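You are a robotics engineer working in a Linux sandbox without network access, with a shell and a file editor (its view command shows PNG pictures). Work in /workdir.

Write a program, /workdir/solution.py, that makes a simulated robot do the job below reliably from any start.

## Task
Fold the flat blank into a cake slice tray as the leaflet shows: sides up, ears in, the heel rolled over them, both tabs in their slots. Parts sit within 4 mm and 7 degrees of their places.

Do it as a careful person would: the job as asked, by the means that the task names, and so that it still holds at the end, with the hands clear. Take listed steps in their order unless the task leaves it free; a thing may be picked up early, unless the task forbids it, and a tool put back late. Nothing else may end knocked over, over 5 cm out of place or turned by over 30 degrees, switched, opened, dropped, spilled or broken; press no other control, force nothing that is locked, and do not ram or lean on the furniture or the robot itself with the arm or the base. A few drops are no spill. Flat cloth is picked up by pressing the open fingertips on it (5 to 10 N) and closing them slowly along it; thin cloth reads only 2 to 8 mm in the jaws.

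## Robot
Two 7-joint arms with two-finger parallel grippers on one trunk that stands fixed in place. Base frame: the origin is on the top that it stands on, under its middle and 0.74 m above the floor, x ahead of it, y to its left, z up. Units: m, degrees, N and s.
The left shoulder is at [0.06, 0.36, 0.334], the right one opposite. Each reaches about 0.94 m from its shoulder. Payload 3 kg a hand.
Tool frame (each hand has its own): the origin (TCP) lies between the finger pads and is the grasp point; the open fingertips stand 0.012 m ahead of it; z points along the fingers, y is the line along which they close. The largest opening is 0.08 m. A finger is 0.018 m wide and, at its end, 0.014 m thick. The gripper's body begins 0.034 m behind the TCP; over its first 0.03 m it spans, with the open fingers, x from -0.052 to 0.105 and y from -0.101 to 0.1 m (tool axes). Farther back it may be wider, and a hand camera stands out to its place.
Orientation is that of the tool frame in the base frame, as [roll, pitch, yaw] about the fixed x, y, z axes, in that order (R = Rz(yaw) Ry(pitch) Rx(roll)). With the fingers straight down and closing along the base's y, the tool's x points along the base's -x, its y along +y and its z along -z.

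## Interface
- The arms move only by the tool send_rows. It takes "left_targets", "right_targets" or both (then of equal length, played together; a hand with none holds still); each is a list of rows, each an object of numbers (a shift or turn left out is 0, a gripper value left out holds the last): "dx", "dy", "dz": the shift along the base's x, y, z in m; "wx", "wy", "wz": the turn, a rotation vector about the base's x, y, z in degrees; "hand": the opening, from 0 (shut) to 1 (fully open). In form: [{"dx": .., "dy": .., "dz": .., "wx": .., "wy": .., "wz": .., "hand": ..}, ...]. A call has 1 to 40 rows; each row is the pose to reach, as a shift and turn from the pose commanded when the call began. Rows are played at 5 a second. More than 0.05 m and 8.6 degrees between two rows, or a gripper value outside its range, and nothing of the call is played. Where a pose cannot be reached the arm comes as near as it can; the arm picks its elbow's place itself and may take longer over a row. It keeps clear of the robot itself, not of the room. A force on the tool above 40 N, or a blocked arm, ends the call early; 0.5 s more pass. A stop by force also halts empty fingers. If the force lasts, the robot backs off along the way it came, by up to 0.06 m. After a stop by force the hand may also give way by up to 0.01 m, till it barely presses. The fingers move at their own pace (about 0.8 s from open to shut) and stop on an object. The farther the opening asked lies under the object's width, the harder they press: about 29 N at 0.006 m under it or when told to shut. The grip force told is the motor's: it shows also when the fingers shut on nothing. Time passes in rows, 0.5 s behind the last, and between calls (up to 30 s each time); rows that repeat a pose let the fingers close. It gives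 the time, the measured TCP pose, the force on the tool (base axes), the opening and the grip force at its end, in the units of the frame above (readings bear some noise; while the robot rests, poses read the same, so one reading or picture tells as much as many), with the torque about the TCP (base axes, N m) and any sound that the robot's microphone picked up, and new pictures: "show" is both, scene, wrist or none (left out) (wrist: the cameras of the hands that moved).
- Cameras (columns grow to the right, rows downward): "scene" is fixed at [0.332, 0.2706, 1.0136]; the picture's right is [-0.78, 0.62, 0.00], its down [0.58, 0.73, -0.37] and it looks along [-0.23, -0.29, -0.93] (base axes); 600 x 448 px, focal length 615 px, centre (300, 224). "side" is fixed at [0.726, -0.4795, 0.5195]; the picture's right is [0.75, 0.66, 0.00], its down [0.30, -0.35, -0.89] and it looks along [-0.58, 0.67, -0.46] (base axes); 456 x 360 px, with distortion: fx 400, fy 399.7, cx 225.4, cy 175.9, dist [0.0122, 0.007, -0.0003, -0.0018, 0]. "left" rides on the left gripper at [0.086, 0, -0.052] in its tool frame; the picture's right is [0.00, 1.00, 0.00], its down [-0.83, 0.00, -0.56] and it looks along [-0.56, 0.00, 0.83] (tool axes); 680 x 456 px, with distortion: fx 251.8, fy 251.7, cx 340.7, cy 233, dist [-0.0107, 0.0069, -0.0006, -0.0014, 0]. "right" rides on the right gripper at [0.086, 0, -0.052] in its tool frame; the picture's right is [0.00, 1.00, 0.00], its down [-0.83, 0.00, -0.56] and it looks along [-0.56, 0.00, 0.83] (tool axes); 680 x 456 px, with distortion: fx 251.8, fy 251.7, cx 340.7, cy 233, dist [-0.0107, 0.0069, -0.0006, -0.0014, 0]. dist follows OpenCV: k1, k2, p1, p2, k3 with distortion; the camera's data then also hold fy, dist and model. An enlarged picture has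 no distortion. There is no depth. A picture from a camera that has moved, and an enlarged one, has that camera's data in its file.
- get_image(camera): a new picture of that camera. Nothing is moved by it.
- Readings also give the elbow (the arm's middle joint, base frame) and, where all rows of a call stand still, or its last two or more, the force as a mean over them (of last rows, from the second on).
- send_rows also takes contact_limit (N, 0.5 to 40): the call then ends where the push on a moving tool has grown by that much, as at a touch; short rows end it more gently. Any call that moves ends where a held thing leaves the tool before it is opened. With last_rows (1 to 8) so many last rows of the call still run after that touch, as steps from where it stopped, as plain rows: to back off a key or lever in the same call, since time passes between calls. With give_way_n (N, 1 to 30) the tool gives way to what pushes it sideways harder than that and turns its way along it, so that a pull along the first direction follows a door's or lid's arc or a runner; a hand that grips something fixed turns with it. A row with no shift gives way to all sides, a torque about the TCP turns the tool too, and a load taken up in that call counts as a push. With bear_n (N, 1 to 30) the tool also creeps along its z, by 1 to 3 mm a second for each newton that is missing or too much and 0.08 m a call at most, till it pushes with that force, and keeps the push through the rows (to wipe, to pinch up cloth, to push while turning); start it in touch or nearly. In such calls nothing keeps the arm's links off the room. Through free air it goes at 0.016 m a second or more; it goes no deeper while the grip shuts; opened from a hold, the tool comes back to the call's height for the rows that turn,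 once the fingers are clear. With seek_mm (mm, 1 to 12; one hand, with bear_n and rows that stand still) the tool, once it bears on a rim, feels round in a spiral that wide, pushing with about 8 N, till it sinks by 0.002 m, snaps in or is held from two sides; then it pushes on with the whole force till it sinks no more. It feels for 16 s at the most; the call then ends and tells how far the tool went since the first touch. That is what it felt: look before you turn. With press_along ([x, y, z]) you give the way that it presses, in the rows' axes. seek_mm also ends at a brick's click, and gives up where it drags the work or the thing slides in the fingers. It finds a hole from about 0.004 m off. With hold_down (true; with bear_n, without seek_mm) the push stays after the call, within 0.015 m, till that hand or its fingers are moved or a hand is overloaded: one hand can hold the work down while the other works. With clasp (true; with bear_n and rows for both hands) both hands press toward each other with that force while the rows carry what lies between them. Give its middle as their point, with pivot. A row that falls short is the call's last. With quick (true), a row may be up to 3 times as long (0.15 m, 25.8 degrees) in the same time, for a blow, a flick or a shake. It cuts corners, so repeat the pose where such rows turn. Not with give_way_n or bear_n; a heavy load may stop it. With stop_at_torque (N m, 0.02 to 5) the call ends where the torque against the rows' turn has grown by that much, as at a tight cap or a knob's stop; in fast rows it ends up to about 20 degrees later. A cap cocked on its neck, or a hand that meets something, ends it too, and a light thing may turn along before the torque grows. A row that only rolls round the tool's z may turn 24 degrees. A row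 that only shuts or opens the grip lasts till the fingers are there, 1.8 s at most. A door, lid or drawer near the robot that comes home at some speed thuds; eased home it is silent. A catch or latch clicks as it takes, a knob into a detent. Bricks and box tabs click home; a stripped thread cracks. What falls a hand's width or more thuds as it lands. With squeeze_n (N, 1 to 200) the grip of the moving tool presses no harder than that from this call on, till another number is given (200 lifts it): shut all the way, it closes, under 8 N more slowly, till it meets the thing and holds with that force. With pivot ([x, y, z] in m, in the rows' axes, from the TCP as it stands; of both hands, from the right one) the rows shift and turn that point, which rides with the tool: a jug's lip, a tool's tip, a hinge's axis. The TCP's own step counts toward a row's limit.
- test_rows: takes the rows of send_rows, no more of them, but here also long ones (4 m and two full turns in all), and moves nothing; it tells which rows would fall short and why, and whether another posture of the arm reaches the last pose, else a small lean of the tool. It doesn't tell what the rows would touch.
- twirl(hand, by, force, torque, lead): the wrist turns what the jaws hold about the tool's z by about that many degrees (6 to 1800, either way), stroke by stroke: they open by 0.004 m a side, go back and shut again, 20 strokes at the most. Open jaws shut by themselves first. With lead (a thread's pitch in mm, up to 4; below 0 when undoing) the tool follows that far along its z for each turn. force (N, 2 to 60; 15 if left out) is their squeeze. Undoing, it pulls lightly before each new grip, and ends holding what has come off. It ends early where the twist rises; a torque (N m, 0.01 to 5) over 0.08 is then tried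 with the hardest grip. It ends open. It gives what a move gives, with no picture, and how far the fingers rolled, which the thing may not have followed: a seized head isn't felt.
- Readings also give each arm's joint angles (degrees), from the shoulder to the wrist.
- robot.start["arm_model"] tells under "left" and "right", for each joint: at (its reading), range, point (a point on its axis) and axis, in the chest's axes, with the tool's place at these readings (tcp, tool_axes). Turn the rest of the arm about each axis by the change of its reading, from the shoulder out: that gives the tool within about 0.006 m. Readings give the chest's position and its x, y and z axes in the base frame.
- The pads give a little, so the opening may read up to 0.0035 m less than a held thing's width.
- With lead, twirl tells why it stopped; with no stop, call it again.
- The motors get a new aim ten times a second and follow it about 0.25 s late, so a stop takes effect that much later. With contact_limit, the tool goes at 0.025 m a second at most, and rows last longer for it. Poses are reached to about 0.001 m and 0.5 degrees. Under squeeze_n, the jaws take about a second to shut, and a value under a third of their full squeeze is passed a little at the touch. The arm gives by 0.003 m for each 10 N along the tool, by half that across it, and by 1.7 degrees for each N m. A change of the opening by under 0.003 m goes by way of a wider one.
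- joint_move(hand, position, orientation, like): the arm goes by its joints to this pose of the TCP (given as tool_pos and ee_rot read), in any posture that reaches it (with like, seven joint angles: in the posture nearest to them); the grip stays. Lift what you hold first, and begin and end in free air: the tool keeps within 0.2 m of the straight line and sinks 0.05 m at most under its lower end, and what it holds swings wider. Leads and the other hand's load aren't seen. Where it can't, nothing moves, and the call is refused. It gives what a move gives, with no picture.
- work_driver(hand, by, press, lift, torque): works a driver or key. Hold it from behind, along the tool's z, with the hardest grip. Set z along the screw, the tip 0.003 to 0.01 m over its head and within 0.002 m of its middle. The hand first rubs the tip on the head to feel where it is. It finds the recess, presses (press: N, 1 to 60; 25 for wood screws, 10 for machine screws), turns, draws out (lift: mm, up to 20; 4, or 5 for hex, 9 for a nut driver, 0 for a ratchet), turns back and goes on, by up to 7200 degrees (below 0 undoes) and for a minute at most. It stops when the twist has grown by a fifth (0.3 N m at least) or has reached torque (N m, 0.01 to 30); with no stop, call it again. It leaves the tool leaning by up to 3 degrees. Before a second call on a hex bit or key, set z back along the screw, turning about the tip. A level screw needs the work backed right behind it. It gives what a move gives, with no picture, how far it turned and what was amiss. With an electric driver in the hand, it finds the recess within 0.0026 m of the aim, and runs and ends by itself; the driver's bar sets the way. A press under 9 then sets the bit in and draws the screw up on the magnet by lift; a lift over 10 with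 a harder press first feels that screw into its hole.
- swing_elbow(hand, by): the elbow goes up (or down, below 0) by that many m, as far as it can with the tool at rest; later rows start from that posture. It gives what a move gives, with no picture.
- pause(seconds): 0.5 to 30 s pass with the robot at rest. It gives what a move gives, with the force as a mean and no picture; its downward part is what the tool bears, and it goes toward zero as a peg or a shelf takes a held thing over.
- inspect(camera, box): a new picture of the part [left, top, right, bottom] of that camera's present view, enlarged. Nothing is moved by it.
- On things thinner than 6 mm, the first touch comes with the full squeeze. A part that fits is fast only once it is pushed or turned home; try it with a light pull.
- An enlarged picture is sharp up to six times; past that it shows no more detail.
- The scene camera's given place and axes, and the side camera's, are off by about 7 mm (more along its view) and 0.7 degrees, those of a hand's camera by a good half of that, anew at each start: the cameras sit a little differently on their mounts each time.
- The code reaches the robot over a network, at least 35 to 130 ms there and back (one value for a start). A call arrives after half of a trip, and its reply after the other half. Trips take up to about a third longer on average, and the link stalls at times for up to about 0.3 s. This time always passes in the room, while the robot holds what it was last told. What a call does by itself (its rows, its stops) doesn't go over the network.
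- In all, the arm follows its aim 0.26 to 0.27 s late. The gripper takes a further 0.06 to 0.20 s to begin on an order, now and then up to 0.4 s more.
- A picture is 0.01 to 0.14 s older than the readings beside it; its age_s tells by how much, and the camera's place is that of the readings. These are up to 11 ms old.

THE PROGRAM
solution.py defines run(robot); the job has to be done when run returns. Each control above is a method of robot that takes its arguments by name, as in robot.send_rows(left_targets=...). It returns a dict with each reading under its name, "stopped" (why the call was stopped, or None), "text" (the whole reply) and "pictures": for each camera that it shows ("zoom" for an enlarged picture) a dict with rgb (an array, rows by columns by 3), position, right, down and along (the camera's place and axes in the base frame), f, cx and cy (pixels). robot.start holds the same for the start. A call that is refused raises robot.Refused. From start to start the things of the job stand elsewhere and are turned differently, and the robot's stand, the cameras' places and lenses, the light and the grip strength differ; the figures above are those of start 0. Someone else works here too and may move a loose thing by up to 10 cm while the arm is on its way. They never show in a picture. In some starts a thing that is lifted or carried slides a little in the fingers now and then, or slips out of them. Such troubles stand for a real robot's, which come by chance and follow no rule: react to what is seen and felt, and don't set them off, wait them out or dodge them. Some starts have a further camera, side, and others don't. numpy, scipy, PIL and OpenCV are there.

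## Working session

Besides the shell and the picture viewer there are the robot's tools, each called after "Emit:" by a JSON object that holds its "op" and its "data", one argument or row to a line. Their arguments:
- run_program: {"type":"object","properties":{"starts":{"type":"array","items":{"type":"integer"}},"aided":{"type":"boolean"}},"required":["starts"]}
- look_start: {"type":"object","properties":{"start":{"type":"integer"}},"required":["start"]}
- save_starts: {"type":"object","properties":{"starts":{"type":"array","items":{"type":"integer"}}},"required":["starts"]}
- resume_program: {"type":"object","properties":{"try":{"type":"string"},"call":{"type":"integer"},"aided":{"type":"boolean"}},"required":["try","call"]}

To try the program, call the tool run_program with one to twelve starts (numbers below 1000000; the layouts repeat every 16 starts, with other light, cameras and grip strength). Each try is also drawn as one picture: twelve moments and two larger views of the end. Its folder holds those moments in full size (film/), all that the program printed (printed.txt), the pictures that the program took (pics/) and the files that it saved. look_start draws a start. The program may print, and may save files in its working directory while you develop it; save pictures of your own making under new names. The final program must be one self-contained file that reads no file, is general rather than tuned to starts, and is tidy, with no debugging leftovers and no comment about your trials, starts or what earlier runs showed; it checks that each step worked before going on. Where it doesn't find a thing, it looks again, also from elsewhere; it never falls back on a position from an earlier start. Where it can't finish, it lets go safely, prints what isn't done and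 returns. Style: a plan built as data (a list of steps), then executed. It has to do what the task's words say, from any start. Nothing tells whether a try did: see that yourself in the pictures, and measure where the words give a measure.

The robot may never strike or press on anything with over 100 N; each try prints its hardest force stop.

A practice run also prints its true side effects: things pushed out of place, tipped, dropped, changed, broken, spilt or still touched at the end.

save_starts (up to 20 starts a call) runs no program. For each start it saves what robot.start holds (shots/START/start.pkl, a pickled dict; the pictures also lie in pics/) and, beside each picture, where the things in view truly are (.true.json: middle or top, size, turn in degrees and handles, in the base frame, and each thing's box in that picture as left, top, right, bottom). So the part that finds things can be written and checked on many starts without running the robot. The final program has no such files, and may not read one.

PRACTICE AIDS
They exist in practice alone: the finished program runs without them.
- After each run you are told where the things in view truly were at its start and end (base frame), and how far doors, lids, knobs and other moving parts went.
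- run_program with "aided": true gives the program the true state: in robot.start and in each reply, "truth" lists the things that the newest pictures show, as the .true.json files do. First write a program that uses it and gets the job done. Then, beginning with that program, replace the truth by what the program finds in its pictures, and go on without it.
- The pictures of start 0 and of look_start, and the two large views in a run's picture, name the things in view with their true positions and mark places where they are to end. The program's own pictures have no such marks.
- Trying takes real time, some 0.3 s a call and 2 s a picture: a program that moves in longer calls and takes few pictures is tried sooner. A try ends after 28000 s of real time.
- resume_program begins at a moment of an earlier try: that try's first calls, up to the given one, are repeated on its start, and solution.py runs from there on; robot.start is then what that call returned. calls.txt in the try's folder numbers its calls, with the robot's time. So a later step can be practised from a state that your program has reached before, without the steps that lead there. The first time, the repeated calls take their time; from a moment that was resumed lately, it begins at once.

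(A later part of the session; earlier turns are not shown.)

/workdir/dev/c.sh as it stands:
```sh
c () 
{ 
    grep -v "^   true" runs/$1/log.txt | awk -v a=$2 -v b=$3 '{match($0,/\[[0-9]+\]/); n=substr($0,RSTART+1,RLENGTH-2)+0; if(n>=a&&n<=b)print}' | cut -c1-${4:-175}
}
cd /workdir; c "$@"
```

Emit:
{"op": "run_program", "data": {
  "starts": [226,242,219,220,221,222,223,227,228,229,233,234],
  "aided": true
}}

```text
start 226: the program ran to its end; ended at 954 s after 458 calls; force stops 1, the hardest at 40 N; side effects: none; picture: runs/083_start226/film.png
truly, at the start (base frame, m): cake slice blank middle [0.086, -0.157, 0.001], turned -87.0 degrees; leaflet middle [0.376, -0.102, 0.133], turned -85.0 degrees
truly, at the end (base frame, m): cake slice blank middle [0.255, -0.33, 0.001], turned -160.0 degrees
truly, parts that move: cake slice blank right side turns from 90 (shut) to 0 (open) degrees: -0 at the start, -0 to 119.5 on the way, 87.8 at the end; cake slice blank left side turns from 90 (shut) to 0 (open) degrees: -0 at the start, -0 to 118.3 on the way, 87.4 at the end; cake slice blank right ear turns from 107 (shut) to 0 (open) degrees: -0 at the start, -0 to 107.3 on the way, 106.9 at the end; cake slice blank heel wall turns from 90 (shut) to 0 (open) degrees: -0 at the start, -0.1 to 91 on the way, 90.2 at the end; cake slice blank left ear turns from 107 (shut) to 0 (open) degrees: -0 at the start, -0 to 107.2 on the way, 106.9 at the end; cake slice blank wall top turns from 90 (shut) to 0 (open) degrees: -0 at the start, -0.1 to 102.7 on the way, 87.3 at the end; cake slice blank inner wall turns from 90 (shut) to 0 (open) degrees: -0 at the start, -0 to 101 on the way, 92.5 at the end
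[156] fold the right side up: the card is not where it was
[458] the tray is folded

start 242: the program ran to its end; ended at 958 s after 449 calls; force stops 0; side effects: none; picture: runs/083_start242/film.png
truly, at the start (base frame, m): cake slice blank middle [0.086, -0.157, 0.001], turned -87.0 degrees; leaflet middle [0.376, -0.102, 0.133], turned -85.0 degrees
truly, at the end (base frame, m): cake slice blank middle [0.265, 0.222, 0.001], turned -29.0 degrees
truly, parts that move: cake slice blank left side turns from 90 (shut) to 0 (open) degrees: -0 at the start, -0 to 115.7 on the way, 87 at the end; cake slice blank right side turns from 90 (shut) to 0 (open) degrees: -0 at the start, -0 to 117.8 on the way, 89 at the end; cake slice blank left ear turns from 107 (shut) to 0 (open) degrees: -0 at the start, -0 to 107 on the way, 106.9 at the end; cake slice blank heel wall turns from 90 (shut) to 0 (open) degrees: -0 at the start, -0.1 to 90.7 on the way, 90.4 at the end; cake slice blank right ear turns from 107 (shut) to 0 (open) degrees: -0 at the start, -0 to 107.1 on the way, 107.1 at the end; cake slice blank wall top turns from 90 (shut) to 0 (open) degrees: -0 at the start, -0 to 102.7 on the way, 87.1 at the end; cake slice blank inner wall turns from 90 (shut) to 0 (open) degrees: -0 at the start, -0 to 103 on the way, 92.7 at the end
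[449] the tray is folded

start 219: the program ran to its end; ended at 680 s after 324 calls; force stops 2, the hardest at 40 N; side effects: none; picture: runs/083_start219/film.png
truly, at the start (base frame, m): cake slice blank middle [0.197, 0.027, 0.001], turned -52.0 degrees; leaflet middle [0.476, -0.068, 0.133], turned -90.0 degrees; cake slice blank right side middle [0.241, -0.012, 0.001], turned to -0.0 degrees (shut 90.0, open 0.0); cake slice blank right ear middle [0.175, -0.104, 0.001], turned to -0.0 degrees (shut 107.0, open 0.0)
truly, at the end (base frame, m): cake slice blank middle [0.343, 0.16, 0.001], turned -31.0 degrees
truly, parts that move: cake slice blank right side turns from 90 (shut) to 0 (open) degrees: -0 at the start, -0 to 117.2 on the way, 88.6 at the end; cake slice blank right ear turns from 107 (shut) to 0 (open) degrees: -0 at the start, -0 to 107.4 on the way, 107 at the end; cake slice blank heel wall turns from 90 (shut) to 0 (open) degrees: -0 at the start, -0.2 to 90.8 on the way, 90.3 at the end; cake slice blank left side turns from 90 (shut) to 0 (open) degrees: -0 at the start, -0 to 117 on the way, 87.4 at the end; cake slice blank wall top turns from 90 (shut) to 0 (open) degrees: -0 at the start, -0 to 102.9 on the way, 87.1 at the end; cake slice blank left ear turns from 107 (shut) to 0 (open) degrees: -0 at the start, -0 to 107 on the way, 106.9 at the end; cake slice blank inner wall turns from 90 (shut) to 0 (open) degrees: -0 at the start, -0 to 102 on the way, 92.6 at the end
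[177] turn the left ear in: the right arm does not get to its posture
[193] turn the left ear in: the right arm does not get to its posture
[324] the tray is folded

start 220: the program ran to its end; ended at 554 s after 271 calls; force stops 0; side effects: none; picture: runs/083_start220/film.png
truly, at the start (base frame, m): cake slice blank middle [0.219, 0.007, 0.001], turned -61.0 degrees; leaflet middle [0.525, -0.005, 0.133], turned -90.0 degrees; cake slice blank right side middle [0.257, -0.038, 0.001], turned to -0.0 degrees (shut 90.0, open 0.0)
truly, at the end (base frame, m): cake slice blank middle [0.318, -0.033, 0.001], turned 21.0 degrees
truly, parts that move: cake slice blank right side turns from 90 (shut) to 0 (open) degrees: -0 at the start, -0 to 117.1 on the way, 87.3 at the end; cake slice blank left side turns from 90 (shut) to 0 (open) degrees: -0 at the start, -0 to 118.6 on the way, 88.6 at the end; cake slice blank right ear turns from 107 (shut) to 0 (open) degrees: -0 at the start, -0 to 107 on the way, 106.9 at the end; cake slice blank heel wall turns from 90 (shut) to 0 (open) degrees: -0 at the start, -0.1 to 90.8 on the way, 90.3 at the end; cake slice blank left ear turns from 107 (shut) to 0 (open) degrees: -0 at the start, -0 to 107.9 on the way, 107 at the end; cake slice blank wall top turns from 90 (shut) to 0 (open) degrees: -0 at the start, -0 to 104.4 on the way, 87.1 at the end; cake slice blank inner wall turns from 90 (shut) to 0 (open) degrees: -0 at the start, -0 to 106.6 on the way, 92.6 at the end
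[271] the tray is folded

start 221: the program ran to its end; ended at 517 s after 282 calls; force stops 0; side effects: none; picture: runs/083_start221/film.png
truly, at the start (base frame, m): cake slice blank middle [0.249, -0.129, 0.001], turned 172.0 degrees; leaflet middle [0.484, -0.117, 0.133], turned -89.0 degrees; cake slice blank left ear middle [0.352, -0.044, 0.001], turned to -0.0 degrees (shut 107.0, open 0.0); cake slice blank inner wall middle [0.275, 0.05, 0.001], turned to -0.0 degrees (shut 90.0, open 0.0); cake slice blank wall top middle [0.27, 0.02, 0.001], turned to -0.0 degrees (shut 90.0, open 0.0); cake slice blank heel wall middle [0.266, -0.012, 0.001], turned to -0.0 degrees (shut 90.0, open 0.0); cake slice blank left side middle [0.304, -0.147, 0.001], turned to -0.0 degrees (shut 90.0, open 0.0); cake slice blank right ear middle [0.173, -0.019, 0.001], turned to -0.0 degrees (shut 107.0, open 0.0); leaflet middle [0.489, -0.81, 0.133], turned -90.0 degrees; cake slice blank right side middle [0.19, -0.131, 0.001], turned to -0.0 degrees (shut 90.0, open 0.0)
truly, at the end (base frame, m): cake slice blank middle [0.353, 0.141, 0.001], turned -42.0 degrees
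truly, parts that move: cake slice blank left ear turns from 107 (shut) to 0 (open) degrees: -0 at the start, -0 to 107.4 on the way, 106.9 at the end; cake slice blank inner wall turns from 90 (shut) to 0 (open) degrees: -0 at the start, -0 to 107.1 on the way, 92.4 at the end; cake slice blank wall top turns from 90 (shut) to 0 (open) degrees: -0 at the start, -0 to 102.1 on the way, 86.9 at the end; cake slice blank heel wall turns from 90 (shut) to 0 (open) degrees: -0 at the start, -0.1 to 91 on the way, 90.2 at the end; cake slice blank left side turns from 90 (shut) to 0 (open) degrees: -0 at the start, -0 to 119.2 on the way, 87.8 at the end; cake slice blank right ear turns from 107 (shut) to 0 (open) degrees: -0 at the start, -0 to 107.4 on the way, 106.9 at the end; cake slice blank right side turns from 90 (shut) to 0 (open) degrees: -0 at the start, -0 to 117.3 on the way, 87.7 at the end
[282] the tray is folded

start 222: the program ran to its end; ended at 598 s after 319 calls; force stops 0; side effects: none; picture: runs/083_start222/film.png
truly, at the start (base frame, m): cake slice blank middle [0.076, -0.194, 0.001], turned 124.0 degrees; leaflet middle [0.409, 0.026, 0.133], turned -81.0 degrees; cake slice blank inner wall middle [0.225, -0.092, 0.001], turned to -0.0 degrees (shut 90.0, open 0.0); cake slice blank wall top middle [0.2, -0.109, 0.001], turned to -0.0 degrees (shut 90.0, open 0.0); cake slice blank heel wall middle [0.174, -0.127, 0.001], turned to -0.0 degrees (shut 90.0, open 0.0); cake slice blank left ear middle [0.208, -0.213, 0.001], turned to -0.0 degrees (shut 107.0, open 0.0); letter y block middle [0.1, -0.54, 0.012], turned 93.0 degrees; letter e block middle [0.11, -0.61, 0.012], turned -80.0 degrees; cake slice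 blank right ear middle [0.106, -0.063, 0.001], turned to -0.0 degrees (shut 107.0, open 0.0); leaflet middle [0.439, -0.86, 0.133], turned -90.0 degrees; cake slice blank left side middle [0.1, -0.247, 0.001], turned to -0.0 degrees (shut 90.0, open 0.0); letter b block middle [0.03, -0.6, 0.012], turned -96.0 degrees; letter k block middle [0.02, -0.53, 0.012], turned -82.0 degrees; keeper plate middle [0.225, -0.86, 0.017], turned -90.0 degrees; keeper rest middle [0.225, -0.86, 0.007], turned -90.0 degrees; cake slice blank right side middle [0.035, -0.152, 0.001], turned to -0.0 degrees (shut 90.0, open 0.0)
truly, at the end (base frame, m): cake slice blank middle [0.277, -0.204, 0.001], turned -161.0 degrees
truly, parts that move: cake slice blank inner wall turns from 90 (shut) to 0 (open) degrees: -0 at the start, -0 to 106.4 on the way, 92.5 at the end; cake slice blank wall top turns from 90 (shut) to 0 (open) degrees: -0 at the start, -0 to 103.5 on the way, 87.5 at the end; cake slice blank heel wall turns from 90 (shut) to 0 (open) degrees: -0 at the start, -0.1 to 90.8 on the way, 90.1 at the end; cake slice blank left ear turns from 107 (shut) to 0 (open) degrees: -0 at the start, -0 to 107.2 on the way, 106.9 at the end; cake slice blank right ear turns from 107 (shut) to 0 (open) degrees: -0 at the start, -0.3 to 107.2 on the way, 106.9 at the end; cake slice blank left side turns from 90 (shut) to 0 (open) degrees: -0 at the start, -0 to 117.8 on the way, 88 at the end; cake slice blank right side turns from 90 (shut) to 0 (open) degrees: -0 at the start, -0 to 118 on the way, 88 at the end
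[319] the tray is folded

start 223: the program ran to its end; ended at 603 s after 294 calls; force stops 1, the hardest at 40 N; side effects: none; picture: runs/083_start223/film.png
truly, at the start (base frame, m): cake slice blank middle [0.191, 0.053, 0.001], turned -26.0 degrees
truly, at the end (base frame, m): cake slice blank middle [0.258, -0.204, 0.001], turned -159.0 degrees
truly, parts that move: cake slice blank heel wall turns from 90 (shut) to 0 (open) degrees: -0 at the start, -0.1 to 90.8 on the way, 90.2 at the end; cake slice blank left side turns from 90 (shut) to 0 (open) degrees: -0 at the start, -0 to 118.7 on the way, 88.9 at the end; cake slice blank wall top turns from 90 (shut) to 0 (open) degrees: -0 at the start, -0 to 102.8 on the way, 86.8 at the end; cake slice blank left ear turns from 107 (shut) to 0 (open) degrees: -0 at the start, -0 to 107.5 on the way, 107 at the end; cake slice blank right side turns from 90 (shut) to 0 (open) degrees: -0 at the start, -0 to 117.2 on the way, 87.6 at the end; cake slice blank right ear turns from 107 (shut) to 0 (open) degrees: -0 at the start, -0 to 107 on the way, 106.9 at the end; cake slice blank inner wall turns from 90 (shut) to 0 (open) degrees: -0 at the start, -0 to 106.4 on the way, 92.5 at the end
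[294] the tray is folded

start 227: the program ran to its end; ended at 518 s after 254 calls; force stops 0; side effects: none; picture: runs/083_start227/film.png
truly, at the start (base frame, m): cake slice blank middle [0.17, -0.032, 0.001], turned 68.0 degrees; leaflet middle [0.505, 0.01, 0.133], turned -89.0 degrees; cake slice blank right ear middle [0.295, 0.016, 0.001], turned to -0.0 degrees (shut 107.0, open 0.0); cake slice blank inner wall middle [0.338, -0.099, 0.001], turned to -0.0 degrees (shut 90.0, open 0.0); cake slice blank wall top middle [0.31, -0.087, 0.001], turned to -0.0 degrees (shut 90.0, open 0.0); cake slice blank heel wall middle [0.28, -0.075, 0.001], turned to -0.0 degrees (shut 90.0, open 0.0); cake slice blank right side middle [0.182, 0.025, 0.001], turned to -0.0 degrees (shut 90.0, open 0.0); cake slice blank left ear middle [0.228, -0.152, 0.001], turned to -0.0 degrees (shut 107.0, open 0.0)
truly, at the end (base frame, m): cake slice blank middle [0.308, 0.135, 0.001], turned 11.0 degrees
truly, parts that move: cake slice blank right ear turns from 107 (shut) to 0 (open) degrees: -0 at the start, -0 to 107 on the way, 106.9 at the end; cake slice blank inner wall turns from 90 (shut) to 0 (open) degrees: -0 at the start, -0 to 100.2 on the way, 91.9 at the end; cake slice blank wall top turns from 90 (shut) to 0 (open) degrees: -0 at the start, -0 to 100.4 on the way, 87.4 at the end; cake slice blank heel wall turns from 90 (shut) to 0 (open) degrees: -0 at the start, -0.1 to 90.1 on the way, 89.6 at the end; cake slice blank right side turns from 90 (shut) to 0 (open) degrees: -0 at the start, -0 to 118.5 on the way, 89.7 at the end; cake slice blank left ear turns from 107 (shut) to 0 (open) degrees: -0 at the start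, -0 to 107 on the way, 106.9 at the end; cake slice blank left side turns from 90 (shut) to 0 (open) degrees: -0 at the start, -0 to 118.7 on the way, 89.7 at the end
[254] the tray is folded

start 228: the program ran to its end; ended at 586 s after 325 calls; force stops 0; side effects: none; picture: runs/083_start228/film.png
truly, at the start (base frame, m): cake slice blank middle [0.187, -0.039, 0.001], turned -61.0 degrees; leaflet middle [0.478, -0.11, 0.133], turned -87.0 degrees; cake slice blank right side middle [0.223, -0.085, 0.001], turned to -0.0 degrees (shut 90.0, open 0.0); cake slice blank right ear middle [0.144, -0.165, 0.001], turned to -0.0 degrees (shut 107.0, open 0.0)
truly, at the end (base frame, m): cake slice blank middle [0.332, 0.146, 0.001], turned -39.0 degrees
truly, parts that move: cake slice blank right side turns from 90 (shut) to 0 (open) degrees: -0 at the start, -0 to 119.5 on the way, 87.7 at the end; cake slice blank right ear turns from 107 (shut) to 0 (open) degrees: -0 at the start, -0 to 107.4 on the way, 106.9 at the end; cake slice blank left side turns from 90 (shut) to 0 (open) degrees: -0 at the start, -0 to 117.2 on the way, 87.7 at the end; cake slice blank heel wall turns from 90 (shut) to 0 (open) degrees: -0 at the start, -0.1 to 91.1 on the way, 90.2 at the end; cake slice blank wall top turns from 90 (shut) to 0 (open) degrees: -0 at the start, -0 to 103 on the way, 87.6 at the end; cake slice blank left ear turns from 107 (shut) to 0 (open) degrees: -0 at the start, -0 to 107.4 on the way, 106.9 at the end; cake slice blank inner wall turns from 90 (shut) to 0 (open) degrees: -0 at the start, -0 to 107.6 on the way, 91.7 at the end
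[325] the tray is folded

start 229: the program ran to its end; ended at 681 s after 356 calls; force stops 1, the hardest at 40 N; side effects: none; picture: runs/083_start229/film.png
truly, at the start (base frame, m): cake slice blank middle [0.139, 0.013, 0.001], turned 2.0 degrees; leaflet middle [0.41, -0.126, 0.133], turned -103.0 degrees; cake slice blank right ear middle [0.232, -0.082, 0.001], turned to -0.0 degrees (shut 107.0, open 0.0)
truly, at the end (base frame, m): cake slice blank middle [0.34, 0.128, 0.001], turned -46.0 degrees
truly, parts that move: cake slice blank right ear turns from 107 (shut) to 0 (open) degrees: -0 at the start, -0 to 110 on the way, 106.9 at the end; cake slice blank left side turns from 90 (shut) to 0 (open) degrees: -0 at the start, -0 to 117.9 on the way, 89.1 at the end; cake slice blank right side turns from 90 (shut) to 0 (open) degrees: -0 at the start, -0 to 118.1 on the way, 87.7 at the end; cake slice blank heel wall turns from 90 (shut) to 0 (open) degrees: -0 at the start, -0.1 to 90.7 on the way, 90.1 at the end; cake slice blank left ear turns from 107 (shut) to 0 (open) degrees: -0 at the start, -0 to 107.5 on the way, 107 at the end; cake slice blank wall top turns from 90 (shut) to 0 (open) degrees: -0 at the start, -0 to 104.6 on the way, 87.1 at the end; cake slice blank inner wall turns from 90 (shut) to 0 (open) degrees: -0 at the start, -0 to 105.2 on the way, 92.2 at the end
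[245] turn the right ear in: the right hand stopped in row 24 (left hand): the force on the tool passed its limit at 40 N (the readings are from after the stop); the commanded pose is now the measured one
[356] the tray is folded

start 233: the program ran to its end; ended at 490 s after 258 calls; force stops 0; side effects: none; picture: runs/083_start233/film.png
truly, at the start (base frame, m): cake slice blank middle [0.228, -0.094, 0.001], turned 35.0 degrees; leaflet middle [0.492, -0.094, 0.133], turned -97.0 degrees; cake slice blank right ear middle [0.358, -0.123, 0.001], turned to -0.0 degrees (shut 107.0, open 0.0); cake slice blank inner wall middle [0.331, -0.242, 0.001], turned to -0.0 degrees (shut 90.0, open 0.0); cake slice blank wall top middle [0.313, -0.217, 0.001], turned to -0.0 degrees (shut 90.0, open 0.0); cake slice blank right side middle [0.27, -0.053, 0.001], turned to -0.0 degrees (shut 90.0, open 0.0); cake slice blank heel wall middle [0.295, -0.191, 0.001], turned to -0.0 degrees (shut 90.0, open 0.0); cake slice blank left ear middle [0.21, -0.226, 0.001], turned to -0.0 degrees (shut 107.0, open 0.0); leaflet middle [0.489, -0.81, 0.133], turned -90.0 degrees; cake slice blank left side middle [0.175, -0.118, 0.001], turned to -0.0 degrees (shut 90.0, open 0.0); keeper plate middle [0.275, -0.81, 0.017], turned -90.0 degrees; keeper rest middle [0.275, -0.81, 0.007], turned -90.0 degrees
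truly, at the end (base frame, m): cake slice blank middle [0.389, 0.169, 0.001], turned -30.0 degrees
truly, parts that move: cake slice blank right ear turns from 107 (shut) to 0 (open) degrees: -0 at the start, -0 to 107.3 on the way, 106.9 at the end; cake slice blank inner wall turns from 90 (shut) to 0 (open) degrees: -0 at the start, -0 to 99.4 on the way, 92.3 at the end; cake slice blank wall top turns from 90 (shut) to 0 (open) degrees: -0 at the start, -0 to 103.3 on the way, 87.4 at the end; cake slice blank right side turns from 90 (shut) to 0 (open) degrees: -0 at the start, -0 to 118.2 on the way, 87.7 at the end; cake slice blank heel wall turns from 90 (shut) to 0 (open) degrees: -0 at the start, -0.1 to 91 on the way, 90.2 at the end; cake slice blank left ear turns from 107 (shut) to 0 (open) degrees: -0 at the start, -0 to 107.3 on the way, 106.9 at the end; cake slice blank left side turns from 90 (shut) to 0 (open) degrees: -0 at the start, -0 to 116 on the way, 87.9 at the end
[258] the tray is folded

start 234: the program ran to its end; ended at 558 s after 253 calls; force stops 0; side effects: none; picture: runs/083_start234/film.png
truly, at the start (base frame, m): cake slice blank middle [0.233, 0.068, 0.001], turned -151.0 degrees; letter k block middle [0.23, 0.58, 0.012], turned 98.0 degrees; cake slice blank left side middle [0.289, 0.086, 0.001], turned to -0.0 degrees (shut 90.0, open 0.0)
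truly, at the end (base frame, m): cake slice blank middle [0.278, 0.207, 0.001], turned -20.0 degrees
truly, parts that move: cake slice blank left side turns from 90 (shut) to 0 (open) degrees: -0 at the start, -0 to 120 on the way, 88.1 at the end; cake slice blank left ear turns from 107 (shut) to 0 (open) degrees: -0 at the start, -0 to 121.9 on the way, 106.9 at the end; cake slice blank right side turns from 90 (shut) to 0 (open) degrees: -0 at the start, -0 to 118.1 on the way, 88.6 at the end; cake slice blank heel wall turns from 90 (shut) to 0 (open) degrees: -0 at the start, -0.1 to 90.5 on the way, 90.1 at the end; cake slice blank wall top turns from 90 (shut) to 0 (open) degrees: -0 at the start, -0 to 102.8 on the way, 87.4 at the end; cake slice blank right ear turns from 107 (shut) to 0 (open) degrees: -0 at the start, -0 to 107.1 on the way, 106.9 at the end; cake slice blank inner wall turns from 90 (shut) to 0 (open) degrees: -0 at the start, -0 to 108.3 on the way, 92.5 at the end
[253] the tray is folded
```

```bash
cd /workdir; tar czf dev/keep/src_083.tgz src; grep -B1 "STOP" runs/083*/log.txt | grep -v "left the tool" | cut -c1-170; grep -h LEAFLET runs/083*/log.txt; for r in runs/083*; do echo -n "$r: "; awk '/press the tabs/{f=1} f&&/ n12 /{printf "rock %s; ", $0 ~ /TEXT/ ? "click" : $NF} f&&/click/{printf "click at Fz %s g %s", $12, $14} /take the hands/{f=0}' $r/log.txt; echo; done; dev/c.sh 083_start219 150 215 170 | awk '!/ fit /||!s[$1]++'
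```

```text
runs/083_start219/log.txt-  [33] send r n1 p 94.9 -58.0 3.6 F -0.8 -1.7 9.0 g 80.0/0
runs/083_start219/log.txt:  [34] send r n40 p 100.8 -57.1 3.9 F -0.4 -0.7 1.0 g 80.0/0 STOP stopped in row 4 (right hand): the force on the tool passed its limit at 40 N 
--
runs/083_start219/log.txt-  [42] send r n1 p 96.3 -56.9 3.3 F -0.1 -0.4 9.0 g 79.9/0
runs/083_start219/log.txt:  [43] send r n40 p 97.1 -56.5 3.6 F -0.3 -0.3 0.4 g 80.0/0 STOP stopped in row 3 (right hand): the force on the tool passed its limit at 40 N (
--
runs/083_start223/log.txt-  [266] send l n12 p 1.3 0.3 34.7 F 2.9 0.1 0.5 g 8.7/15
runs/083_start223/log.txt:  [267] send l n12 p 0.0 -0.1 34.1 F 0.2 0.8 0.8 g 6.4/15 STOP stopped in row 6 (right hand): the force on the tool passed its limit at 40 N (th
--
runs/083_start226/log.txt-  [364] send l n1 p -58.8 8.5 3.5 F -2.6 1.0 9.8 g 79.7/0
runs/083_start226/log.txt:  [365] send l n37 p -28.8 12.3 3.7 F -0.2 0.6 1.8 g 79.7/0 STOP stopped in row 10 (left hand): the force on the tool passed its limit at 40 N (
--
runs/083_start229/log.txt-  [244] send r n6 p -63.9 -83.6 42.1 F 1.1 -1.4 0.0 g 79.7/0
runs/083_start229/log.txt:  [245] send r n39 p -53.7 -24.1 42.3 F -0.9 0.8 -0.5 g 79.5/0 STOP stopped in row 24 (left hand): the force on the tool passed its limit at 40 
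[148] LEAFLET MOVED [0.484, -0.117, 0.133] [0.49, -0.121, 0.133] -90.0
[115] LEAFLET MOVED [0.409, 0.026, 0.133] [0.41, 0.027, 0.133] -81.0
[160] LEAFLET MOVED [0.41, -0.126, 0.133] [0.411, -0.128, 0.133] -103.0
[146] LEAFLET MOVED [0.492, -0.094, 0.133] [0.494, -0.094, 0.133] -97.0
runs/083_start219: rock 8.3/15; rock 6.6/16; click at Fz 11.6 g 7.1/11
runs/083_start220: rock 6.7/13; click at Fz 8.5 g 7.0/7
runs/083_start221: rock 7.0/14; click at Fz 12.0 g 6.6/13
runs/083_start222: rock 11.3/19; rock 6.5/14; click at Fz 14.9 g 6.6/14
runs/083_start223: rock 8.7/15; rock one; click at Fz 11.5 g 7.2/10
runs/083_start226: rock 9.0/15; rock 6.9/15; click at Fz 9.6 g 7.0/9
runs/083_start227: rock 6.6/18; click at Fz 17.7 g 6.6/17
runs/083_start228: rock 6.5/9; rock 6.3/32; rock 6.3/31; rock 6.1/32; rock 6.1/31; click at Fz 4.4 g 0.0/29
runs/083_start229: rock 7.8/16; rock 6.5/17; click at Fz 9.4 g 7.2/7
runs/083_start233: rock 10.2/15; rock 6.6/14; click at Fz 9.7 g 7.0/7
runs/083_start234: rock 10.6/16; rock 6.9/13; click at Fz 7.4 g 7.3/8
runs/083_start242: rock 8.5/18; rock 6.8/18; click at Fz 9.2 g 6.8/8
[150] fit 0.2710 0.2265 -109.2 moved [ 0.327 -0.616] -0.1 folds [58 58 0 0 0 0 0] agree 1.06 127 stray 0.00 doubt 0.2 0.2 0.1 | err 1.4 -0.4 -0.2 true [58 58 0 0 0 0 0]
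== [150] turn the left ear in t 799
[152] leaflet [ 0.381 -0.067] 0 score 0.69
[152] setup ears of 1: None t 803
[152] setup ears of 30133: ease 9 merit -1 [0.205 0.086] -60 tip right -90 way 1 [[21, 0, 27, 162, 0, 18, -72], [111, 11, -56, 153, -155, -23, -117]] t 924
[152] setup ears of 1: None t 924
[152] leg right way 0/9 steps 13/13 to [0.205 0.086] -60 q [22, 10, 44, 151, -19, 22, 13]
  [153] send l n3 p -12.0 18.6 89.3 F -0.1 -0.3 0.4 g 80.1/0
  [154] join l n0 p -22.3 43.9 82.0 F -0.8 -0.3 -0.2 g 80.1/0 q [76, 14, -57, 151, -147, -19, -24] dq 2
  [155] join l n0 p 113.8 264.9 256.1 F 0.7 0.5 -0.4 g 80.1/0 q [50, -4, -18, 142, -95, 9, -11] dq 3
  [156] join l n0 p 91.6 272.3 367.5 F -0.3 0.1 -1.0 g 80.1/0 q [33, -16, 7, 139, -53, 35, -4] dq 0
  [157] join l n0 p -169.4 77.9 457.4 F 0.5 0.3 0.9 g 80.1/0 q [0, -40, 0, 135, 0, 84, 0] dq 0
[158] fit 0.2717 0.2267 -109.3 moved [-0.418 0.613] -0.1 folds [58 58 0 0 0 0 0] agree 0.70 64 stray 0.00 doubt 0.3 0.4 0.1 | err 0.9 0.1 -0.3 true [58 58 0 0 0 0 0]
  [159] send r n6 p 199.7 0.5 20.7 F -0.2 -0.6 -0.1 g 79.6/0
  [160] send r n5 p 166.3 -0.3 19.6 F 0.4 0.7 0.6 g 79.6/0
  [161] send r n5 p 166.3 -0.0 19.6 F -0.7 0.4 0.4 g 15.5/9
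  [162] send r n24 p 263.0 108.5 19.7 F 0.2 0.2 0.1 g 15.0/10
[162] setup ears of 1: ease 9 merit -9 [0.204 0.086] -60 tip right 90 way 0 [[21, 0, 27, 162, 0, 18, -72], [111, 11, -56, 153, -156, -22, 63]] t 978
  [163] send r n5 p 166.5 0.0 19.6 F -0.3 -0.4 -0.4 g 80.0/0
  [164] send r n2 p 200.9 -0.5 18.4 F 0.4 -0.1 -0.2 g 80.0/0
  [165] send r n3 p 202.1 -0.7 90.9 F 0.2 0.1 -0.7 g 80.0/0
  [166] join r n0 p 199.8 0.6 90.0 F -0.4 -0.3 0.2 g 80.0/0 q [-24, 1, 72, 162, -2, 18, -70] dq 45
  [167] join r n0 p 199.8 0.6 90.0 F -0.8 0.4 -0.4 g 80.0/0 q [-24, 1, 72, 162, -2, 18, -70] dq 23
  [168] join r n0 p 200.5 -0.2 90.0 F -0.4 -0.0 0.9 g 80.0/0 q [-24, 0, 72, 162, -1, 18, -71] dq 45
  [169] join r n0 p 200.5 -0.2 90.0 F -0.1 0.2 0.7 g 80.0/0 q [-24, 0, 72, 162, -1, 18, -71] dq 15
  [170] join r n0 p 200.5 -0.2 90.0 F -0.1 0.6 -1.0 g 80.0/0 q [-24, 0, 72, 162, -1, 18, -71] dq 30
  [171] join r n0 p 200.5 -0.2 90.0 F 0.2 0.6 0.2 g 80.0/0 q [-24, 0, 72, 162, -1, 18, -71] dq 45
  [172] join r n0 p 200.5 -0.2 90.0 F -0.3 0.2 0.1 g 80.0/0 q [-24, 0, 72, 162, -1, 18, -71] dq 45
  [173] join r n0 p 200.5 -0.2 90.0 F -0.2 -0.3 -0.1 g 80.0/0 q [-24, 0, 72, 162, -1, 18, -71] dq 23
  [174] join r n0 p 200.5 -0.2 90.0 F -0.4 -0.6 0.2 g 80.0/0 q [-24, 0, 72, 162, -1, 18, -71] dq 45
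  [175] join r n0 p 200.5 -0.2 90.0 F 0.7 -0.0 -0.5 g 80.0/0 q [-24, 0, 72, 162, -1, 18, -71] dq 15
  [176] join r n0 p 200.5 -0.2 90.0 F -0.5 0.1 -0.2 g 80.0/0 q [-24, 0, 72, 162, -1, 18, -71] dq 30
  [177] join r n0 p 200.5 -0.2 90.0 F 0.4 0.2 -0.3 g 80.0/0 q [-24, 0, 72, 162, -1, 18, -71] dq 45
[179] fit 0.2026 0.0925 -61.3 moved [-5.874 2.032] -1.5 folds [57 58 0 0 0 0 0] agree 1.39 94 stray 0.00 doubt 0.5 0.6 0.1 | err -0.9 -2.3 -0.3 true [58 58 0 0 0 0 0]
== [179] turn the left ear in t 1005
[181] leaflet [ 0.381 -0.067] -1 score 0.73
[181] setup ears of 1: ease 10 merit -2 [0.203 0.092] -61 tip right 90 way 0 [[55, 0, -6, 162, 0, 18, -69], [125, 15, -74, 156, -142, -24, 45]] t 1009
[181] setup ears of 30133: ease 10 merit -2 [0.203 0.092] -61 tip right 90 way 0 [[55, 0, -6, 162, 0, 18, -69], [125, 15, -74, 156, -142, -24, 45]] t 1114
[181] setup ears of 1: ease 10 merit -2 [0.203 0.092] -61 tip right 90 way 0 [[55, 0, -6, 162, 0, 18, -69], [125, 15, -74, 156, -142, -24, 45]] t 1114
  [182] join r n0 p 204.0 1.5 89.6 F 0.5 -0.2 0.9 g 80.0/0 q [-24, 0, 72, 162, -1, 18, -70] dq 40
  [183] join r n0 p 203.5 0.7 89.6 F -0.1 -0.3 -0.8 g 80.0/0 q [-24, 0, 73, 162, 0, 17, -71] dq 20
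  [184] join r n0 p 202.3 0.6 89.6 F 0.6 -1.0 0.3 g 80.0/0 q [-24, 0, 73, 162, 0, 17, -70] dq 40
  [185] join r n0 p 202.3 0.6 89.6 F -0.8 0.1 -0.3 g 80.0/0 q [-24, 0, 73, 162, 0, 17, -70] dq 16
  [186] join r n0 p 201.5 -0.4 89.6 F -0.4 -0.3 0.1 g 80.0/0 q [-24, 0, 73, 162, 0, 17, -70] dq 32
  [187] join r n0 p 200.9 0.6 89.7 F -0.2 -0.7 0.2 g 80.0/0 q [-24, 0, 73, 162, -1, 17, -69] dq 48
  [188] join r n0 p 200.9 0.6 89.7 F 0.0 -0.8 -0.6 g 80.0/0 q [-24, 0, 73, 162, -1, 17, -69] dq 40
  [189] join r n0 p 200.9 0.6 89.7 F 0.3 0.1 -0.4 g 80.0/0 q [-24, 0, 73, 162, -1, 17, -69] dq 20
  [190] join r n0 p 200.8 0.6 89.6 F 0.5 0.1 0.1 g 80.0/0 q [-24, 0, 73, 162, -1, 17, -69] dq 40
  [191] join r n0 p 200.9 0.6 89.6 F 0.6 0.4 -0.4 g 80.0/0 q [-24, 0, 73, 162, -1, 18, -69] dq 16
  [192] join r n0 p 200.9 0.6 89.6 F 0.3 0.3 0.1 g 80.0/0 q [-24, 0, 73, 162, -1, 18, -69] dq 32
  [193] join r n0 p 200.9 0.6 89.6 F -0.0 -0.7 0.3 g 80.0/0 q [-24, 0, 73, 162, -2, 17, -69] dq 48
[195] fit 0.2029 0.0925 -61.3 moved [0.19 0.282] -0.0 folds [58 58 0 0 0 0 0] agree 1.38 93 stray 0.00 doubt 0.5 0.6 0.1 | err -0.8 -2.0 -0.3 true [58 58 0 0 0 0 0]
== [195] turn the left ear in t 1145
[197] leaflet [ 0.381 -0.067] -1 score 0.73
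[197] setup ears of 1: ease 6 merit -7 [0.203 0.092] -61 tip right 90 way 0 [[0, 0, 49, 162, 0, 18, -69], [125, 15, -74, 156, -142, -24, 45]] t 1148
[197] setup ears of 30133: ease 12 merit 3 [0.305 0.094] 60 tip left 90 way 0 [[-13, -1, 28, 164, 2, 17, -106], [54, 11, 7, 146, -3, 23, 94]] t 1230
[197] setup ears of 1: ease 6 merit -7 [0.203 0.092] -61 tip right 90 way 0 [[0, 0, 49, 162, 0, 18, -69], [125, 15, -74, 156, -142, -24, 45]] t 1230
[197] leg right way 2/9 steps 9/16 to [0.172 0.11 ] -20 q [17, 38, 52, 134, -56, 25, -6]
  [198] join r n0 p -60.4 0.1 60.4 F -0.3 -0.5 -0.5 g 80.0/0 q [18, 37, 51, 134, -55, 24, -7] dq 1
[199] fit 0.2026 0.0909 -61.4 moved [ 1.184 -1.013] -0.1 folds [58 58 0 0 0 0 0] agree 0.45 81 stray 0.00 doubt 0.3 0.3 0.2 | err 0.4 -3.1 -0.4 true [58 58 0 0 0 0 0]
  [200] send r n4 p -59.8 -0.3 5.6 F -0.6 0.6 0.8 g 80.0/0
  [201] send r n1 p -60.2 0.0 4.5 F 0.1 0.4 0.0 g 80.0/0
  [202] send r n1 p -60.3 0.3 3.7 F 1.7 -1.4 4.5 g 80.0/0
  [203] send r n1 p -60.3 0.3 3.6 F 2.6 -1.7 7.6 g 79.9/0
  [204] send r n27 p -78.1 -57.7 3.5 F -2.4 2.1 7.5 g 79.7/0
  [205] send r n1 p -59.1 -1.2 3.7 F 0.2 1.0 0.9 g 79.8/0
  [206] send r n4 p -56.4 -1.1 89.2 F 0.3 0.1 0.2 g 79.8/0
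[207] fit 0.1722 0.1076 -23.6 moved [ 2.205 -2.729] -3.6 folds [56 57 0 0 0 0 0] agree 0.62 88 stray 0.00 doubt 0.3 0.2 0.2 | err -0.2 -3.7 -0.6 true [57 57 0 0 0 1 0]
[207] setup ears of 1: None t 1259
[207] leg right way 2/9 steps 9/16 to [0.192 0.11 ] 20 q [15, 43, 59, 135, -55, 32, -41]
[208] fit 0.1719 0.1081 -23.5 moved [-0.459 0.264] 0.1 folds [55 56 0 0 0 0 0] agree 0.55 79 stray 0.00 doubt 0.3 0.2 0.2 | err -0.6 -3.3 -0.5 true [57 57 0 0 0 1 0]
  [209] send r n5 p -61.6 -1.3 8.1 F -0.8 -0.6 -0.7 g 79.8/0
  [210] send r n1 p -61.8 -0.9 5.4 F 0.1 -0.6 0.1 g 79.8/0
  [211] send r n1 p -62.8 -0.8 3.5 F -0.2 -0.8 4.0 g 79.8/0
  [212] send r n1 p -62.7 -0.8 3.4 F -1.4 -1.3 8.0 g 79.8/0
  [213] send r n28 p -28.4 -34.3 3.7 F -1.7 -0.8 6.5 g 79.8/0
  [214] send r n1 p -61.1 -2.2 3.7 F -0.2 -0.8 0.3 g 79.8/0
  [215] send r n4 p -62.0 -0.8 91.5 F -0.2 -0.5 -0.4 g 79.8/0
```

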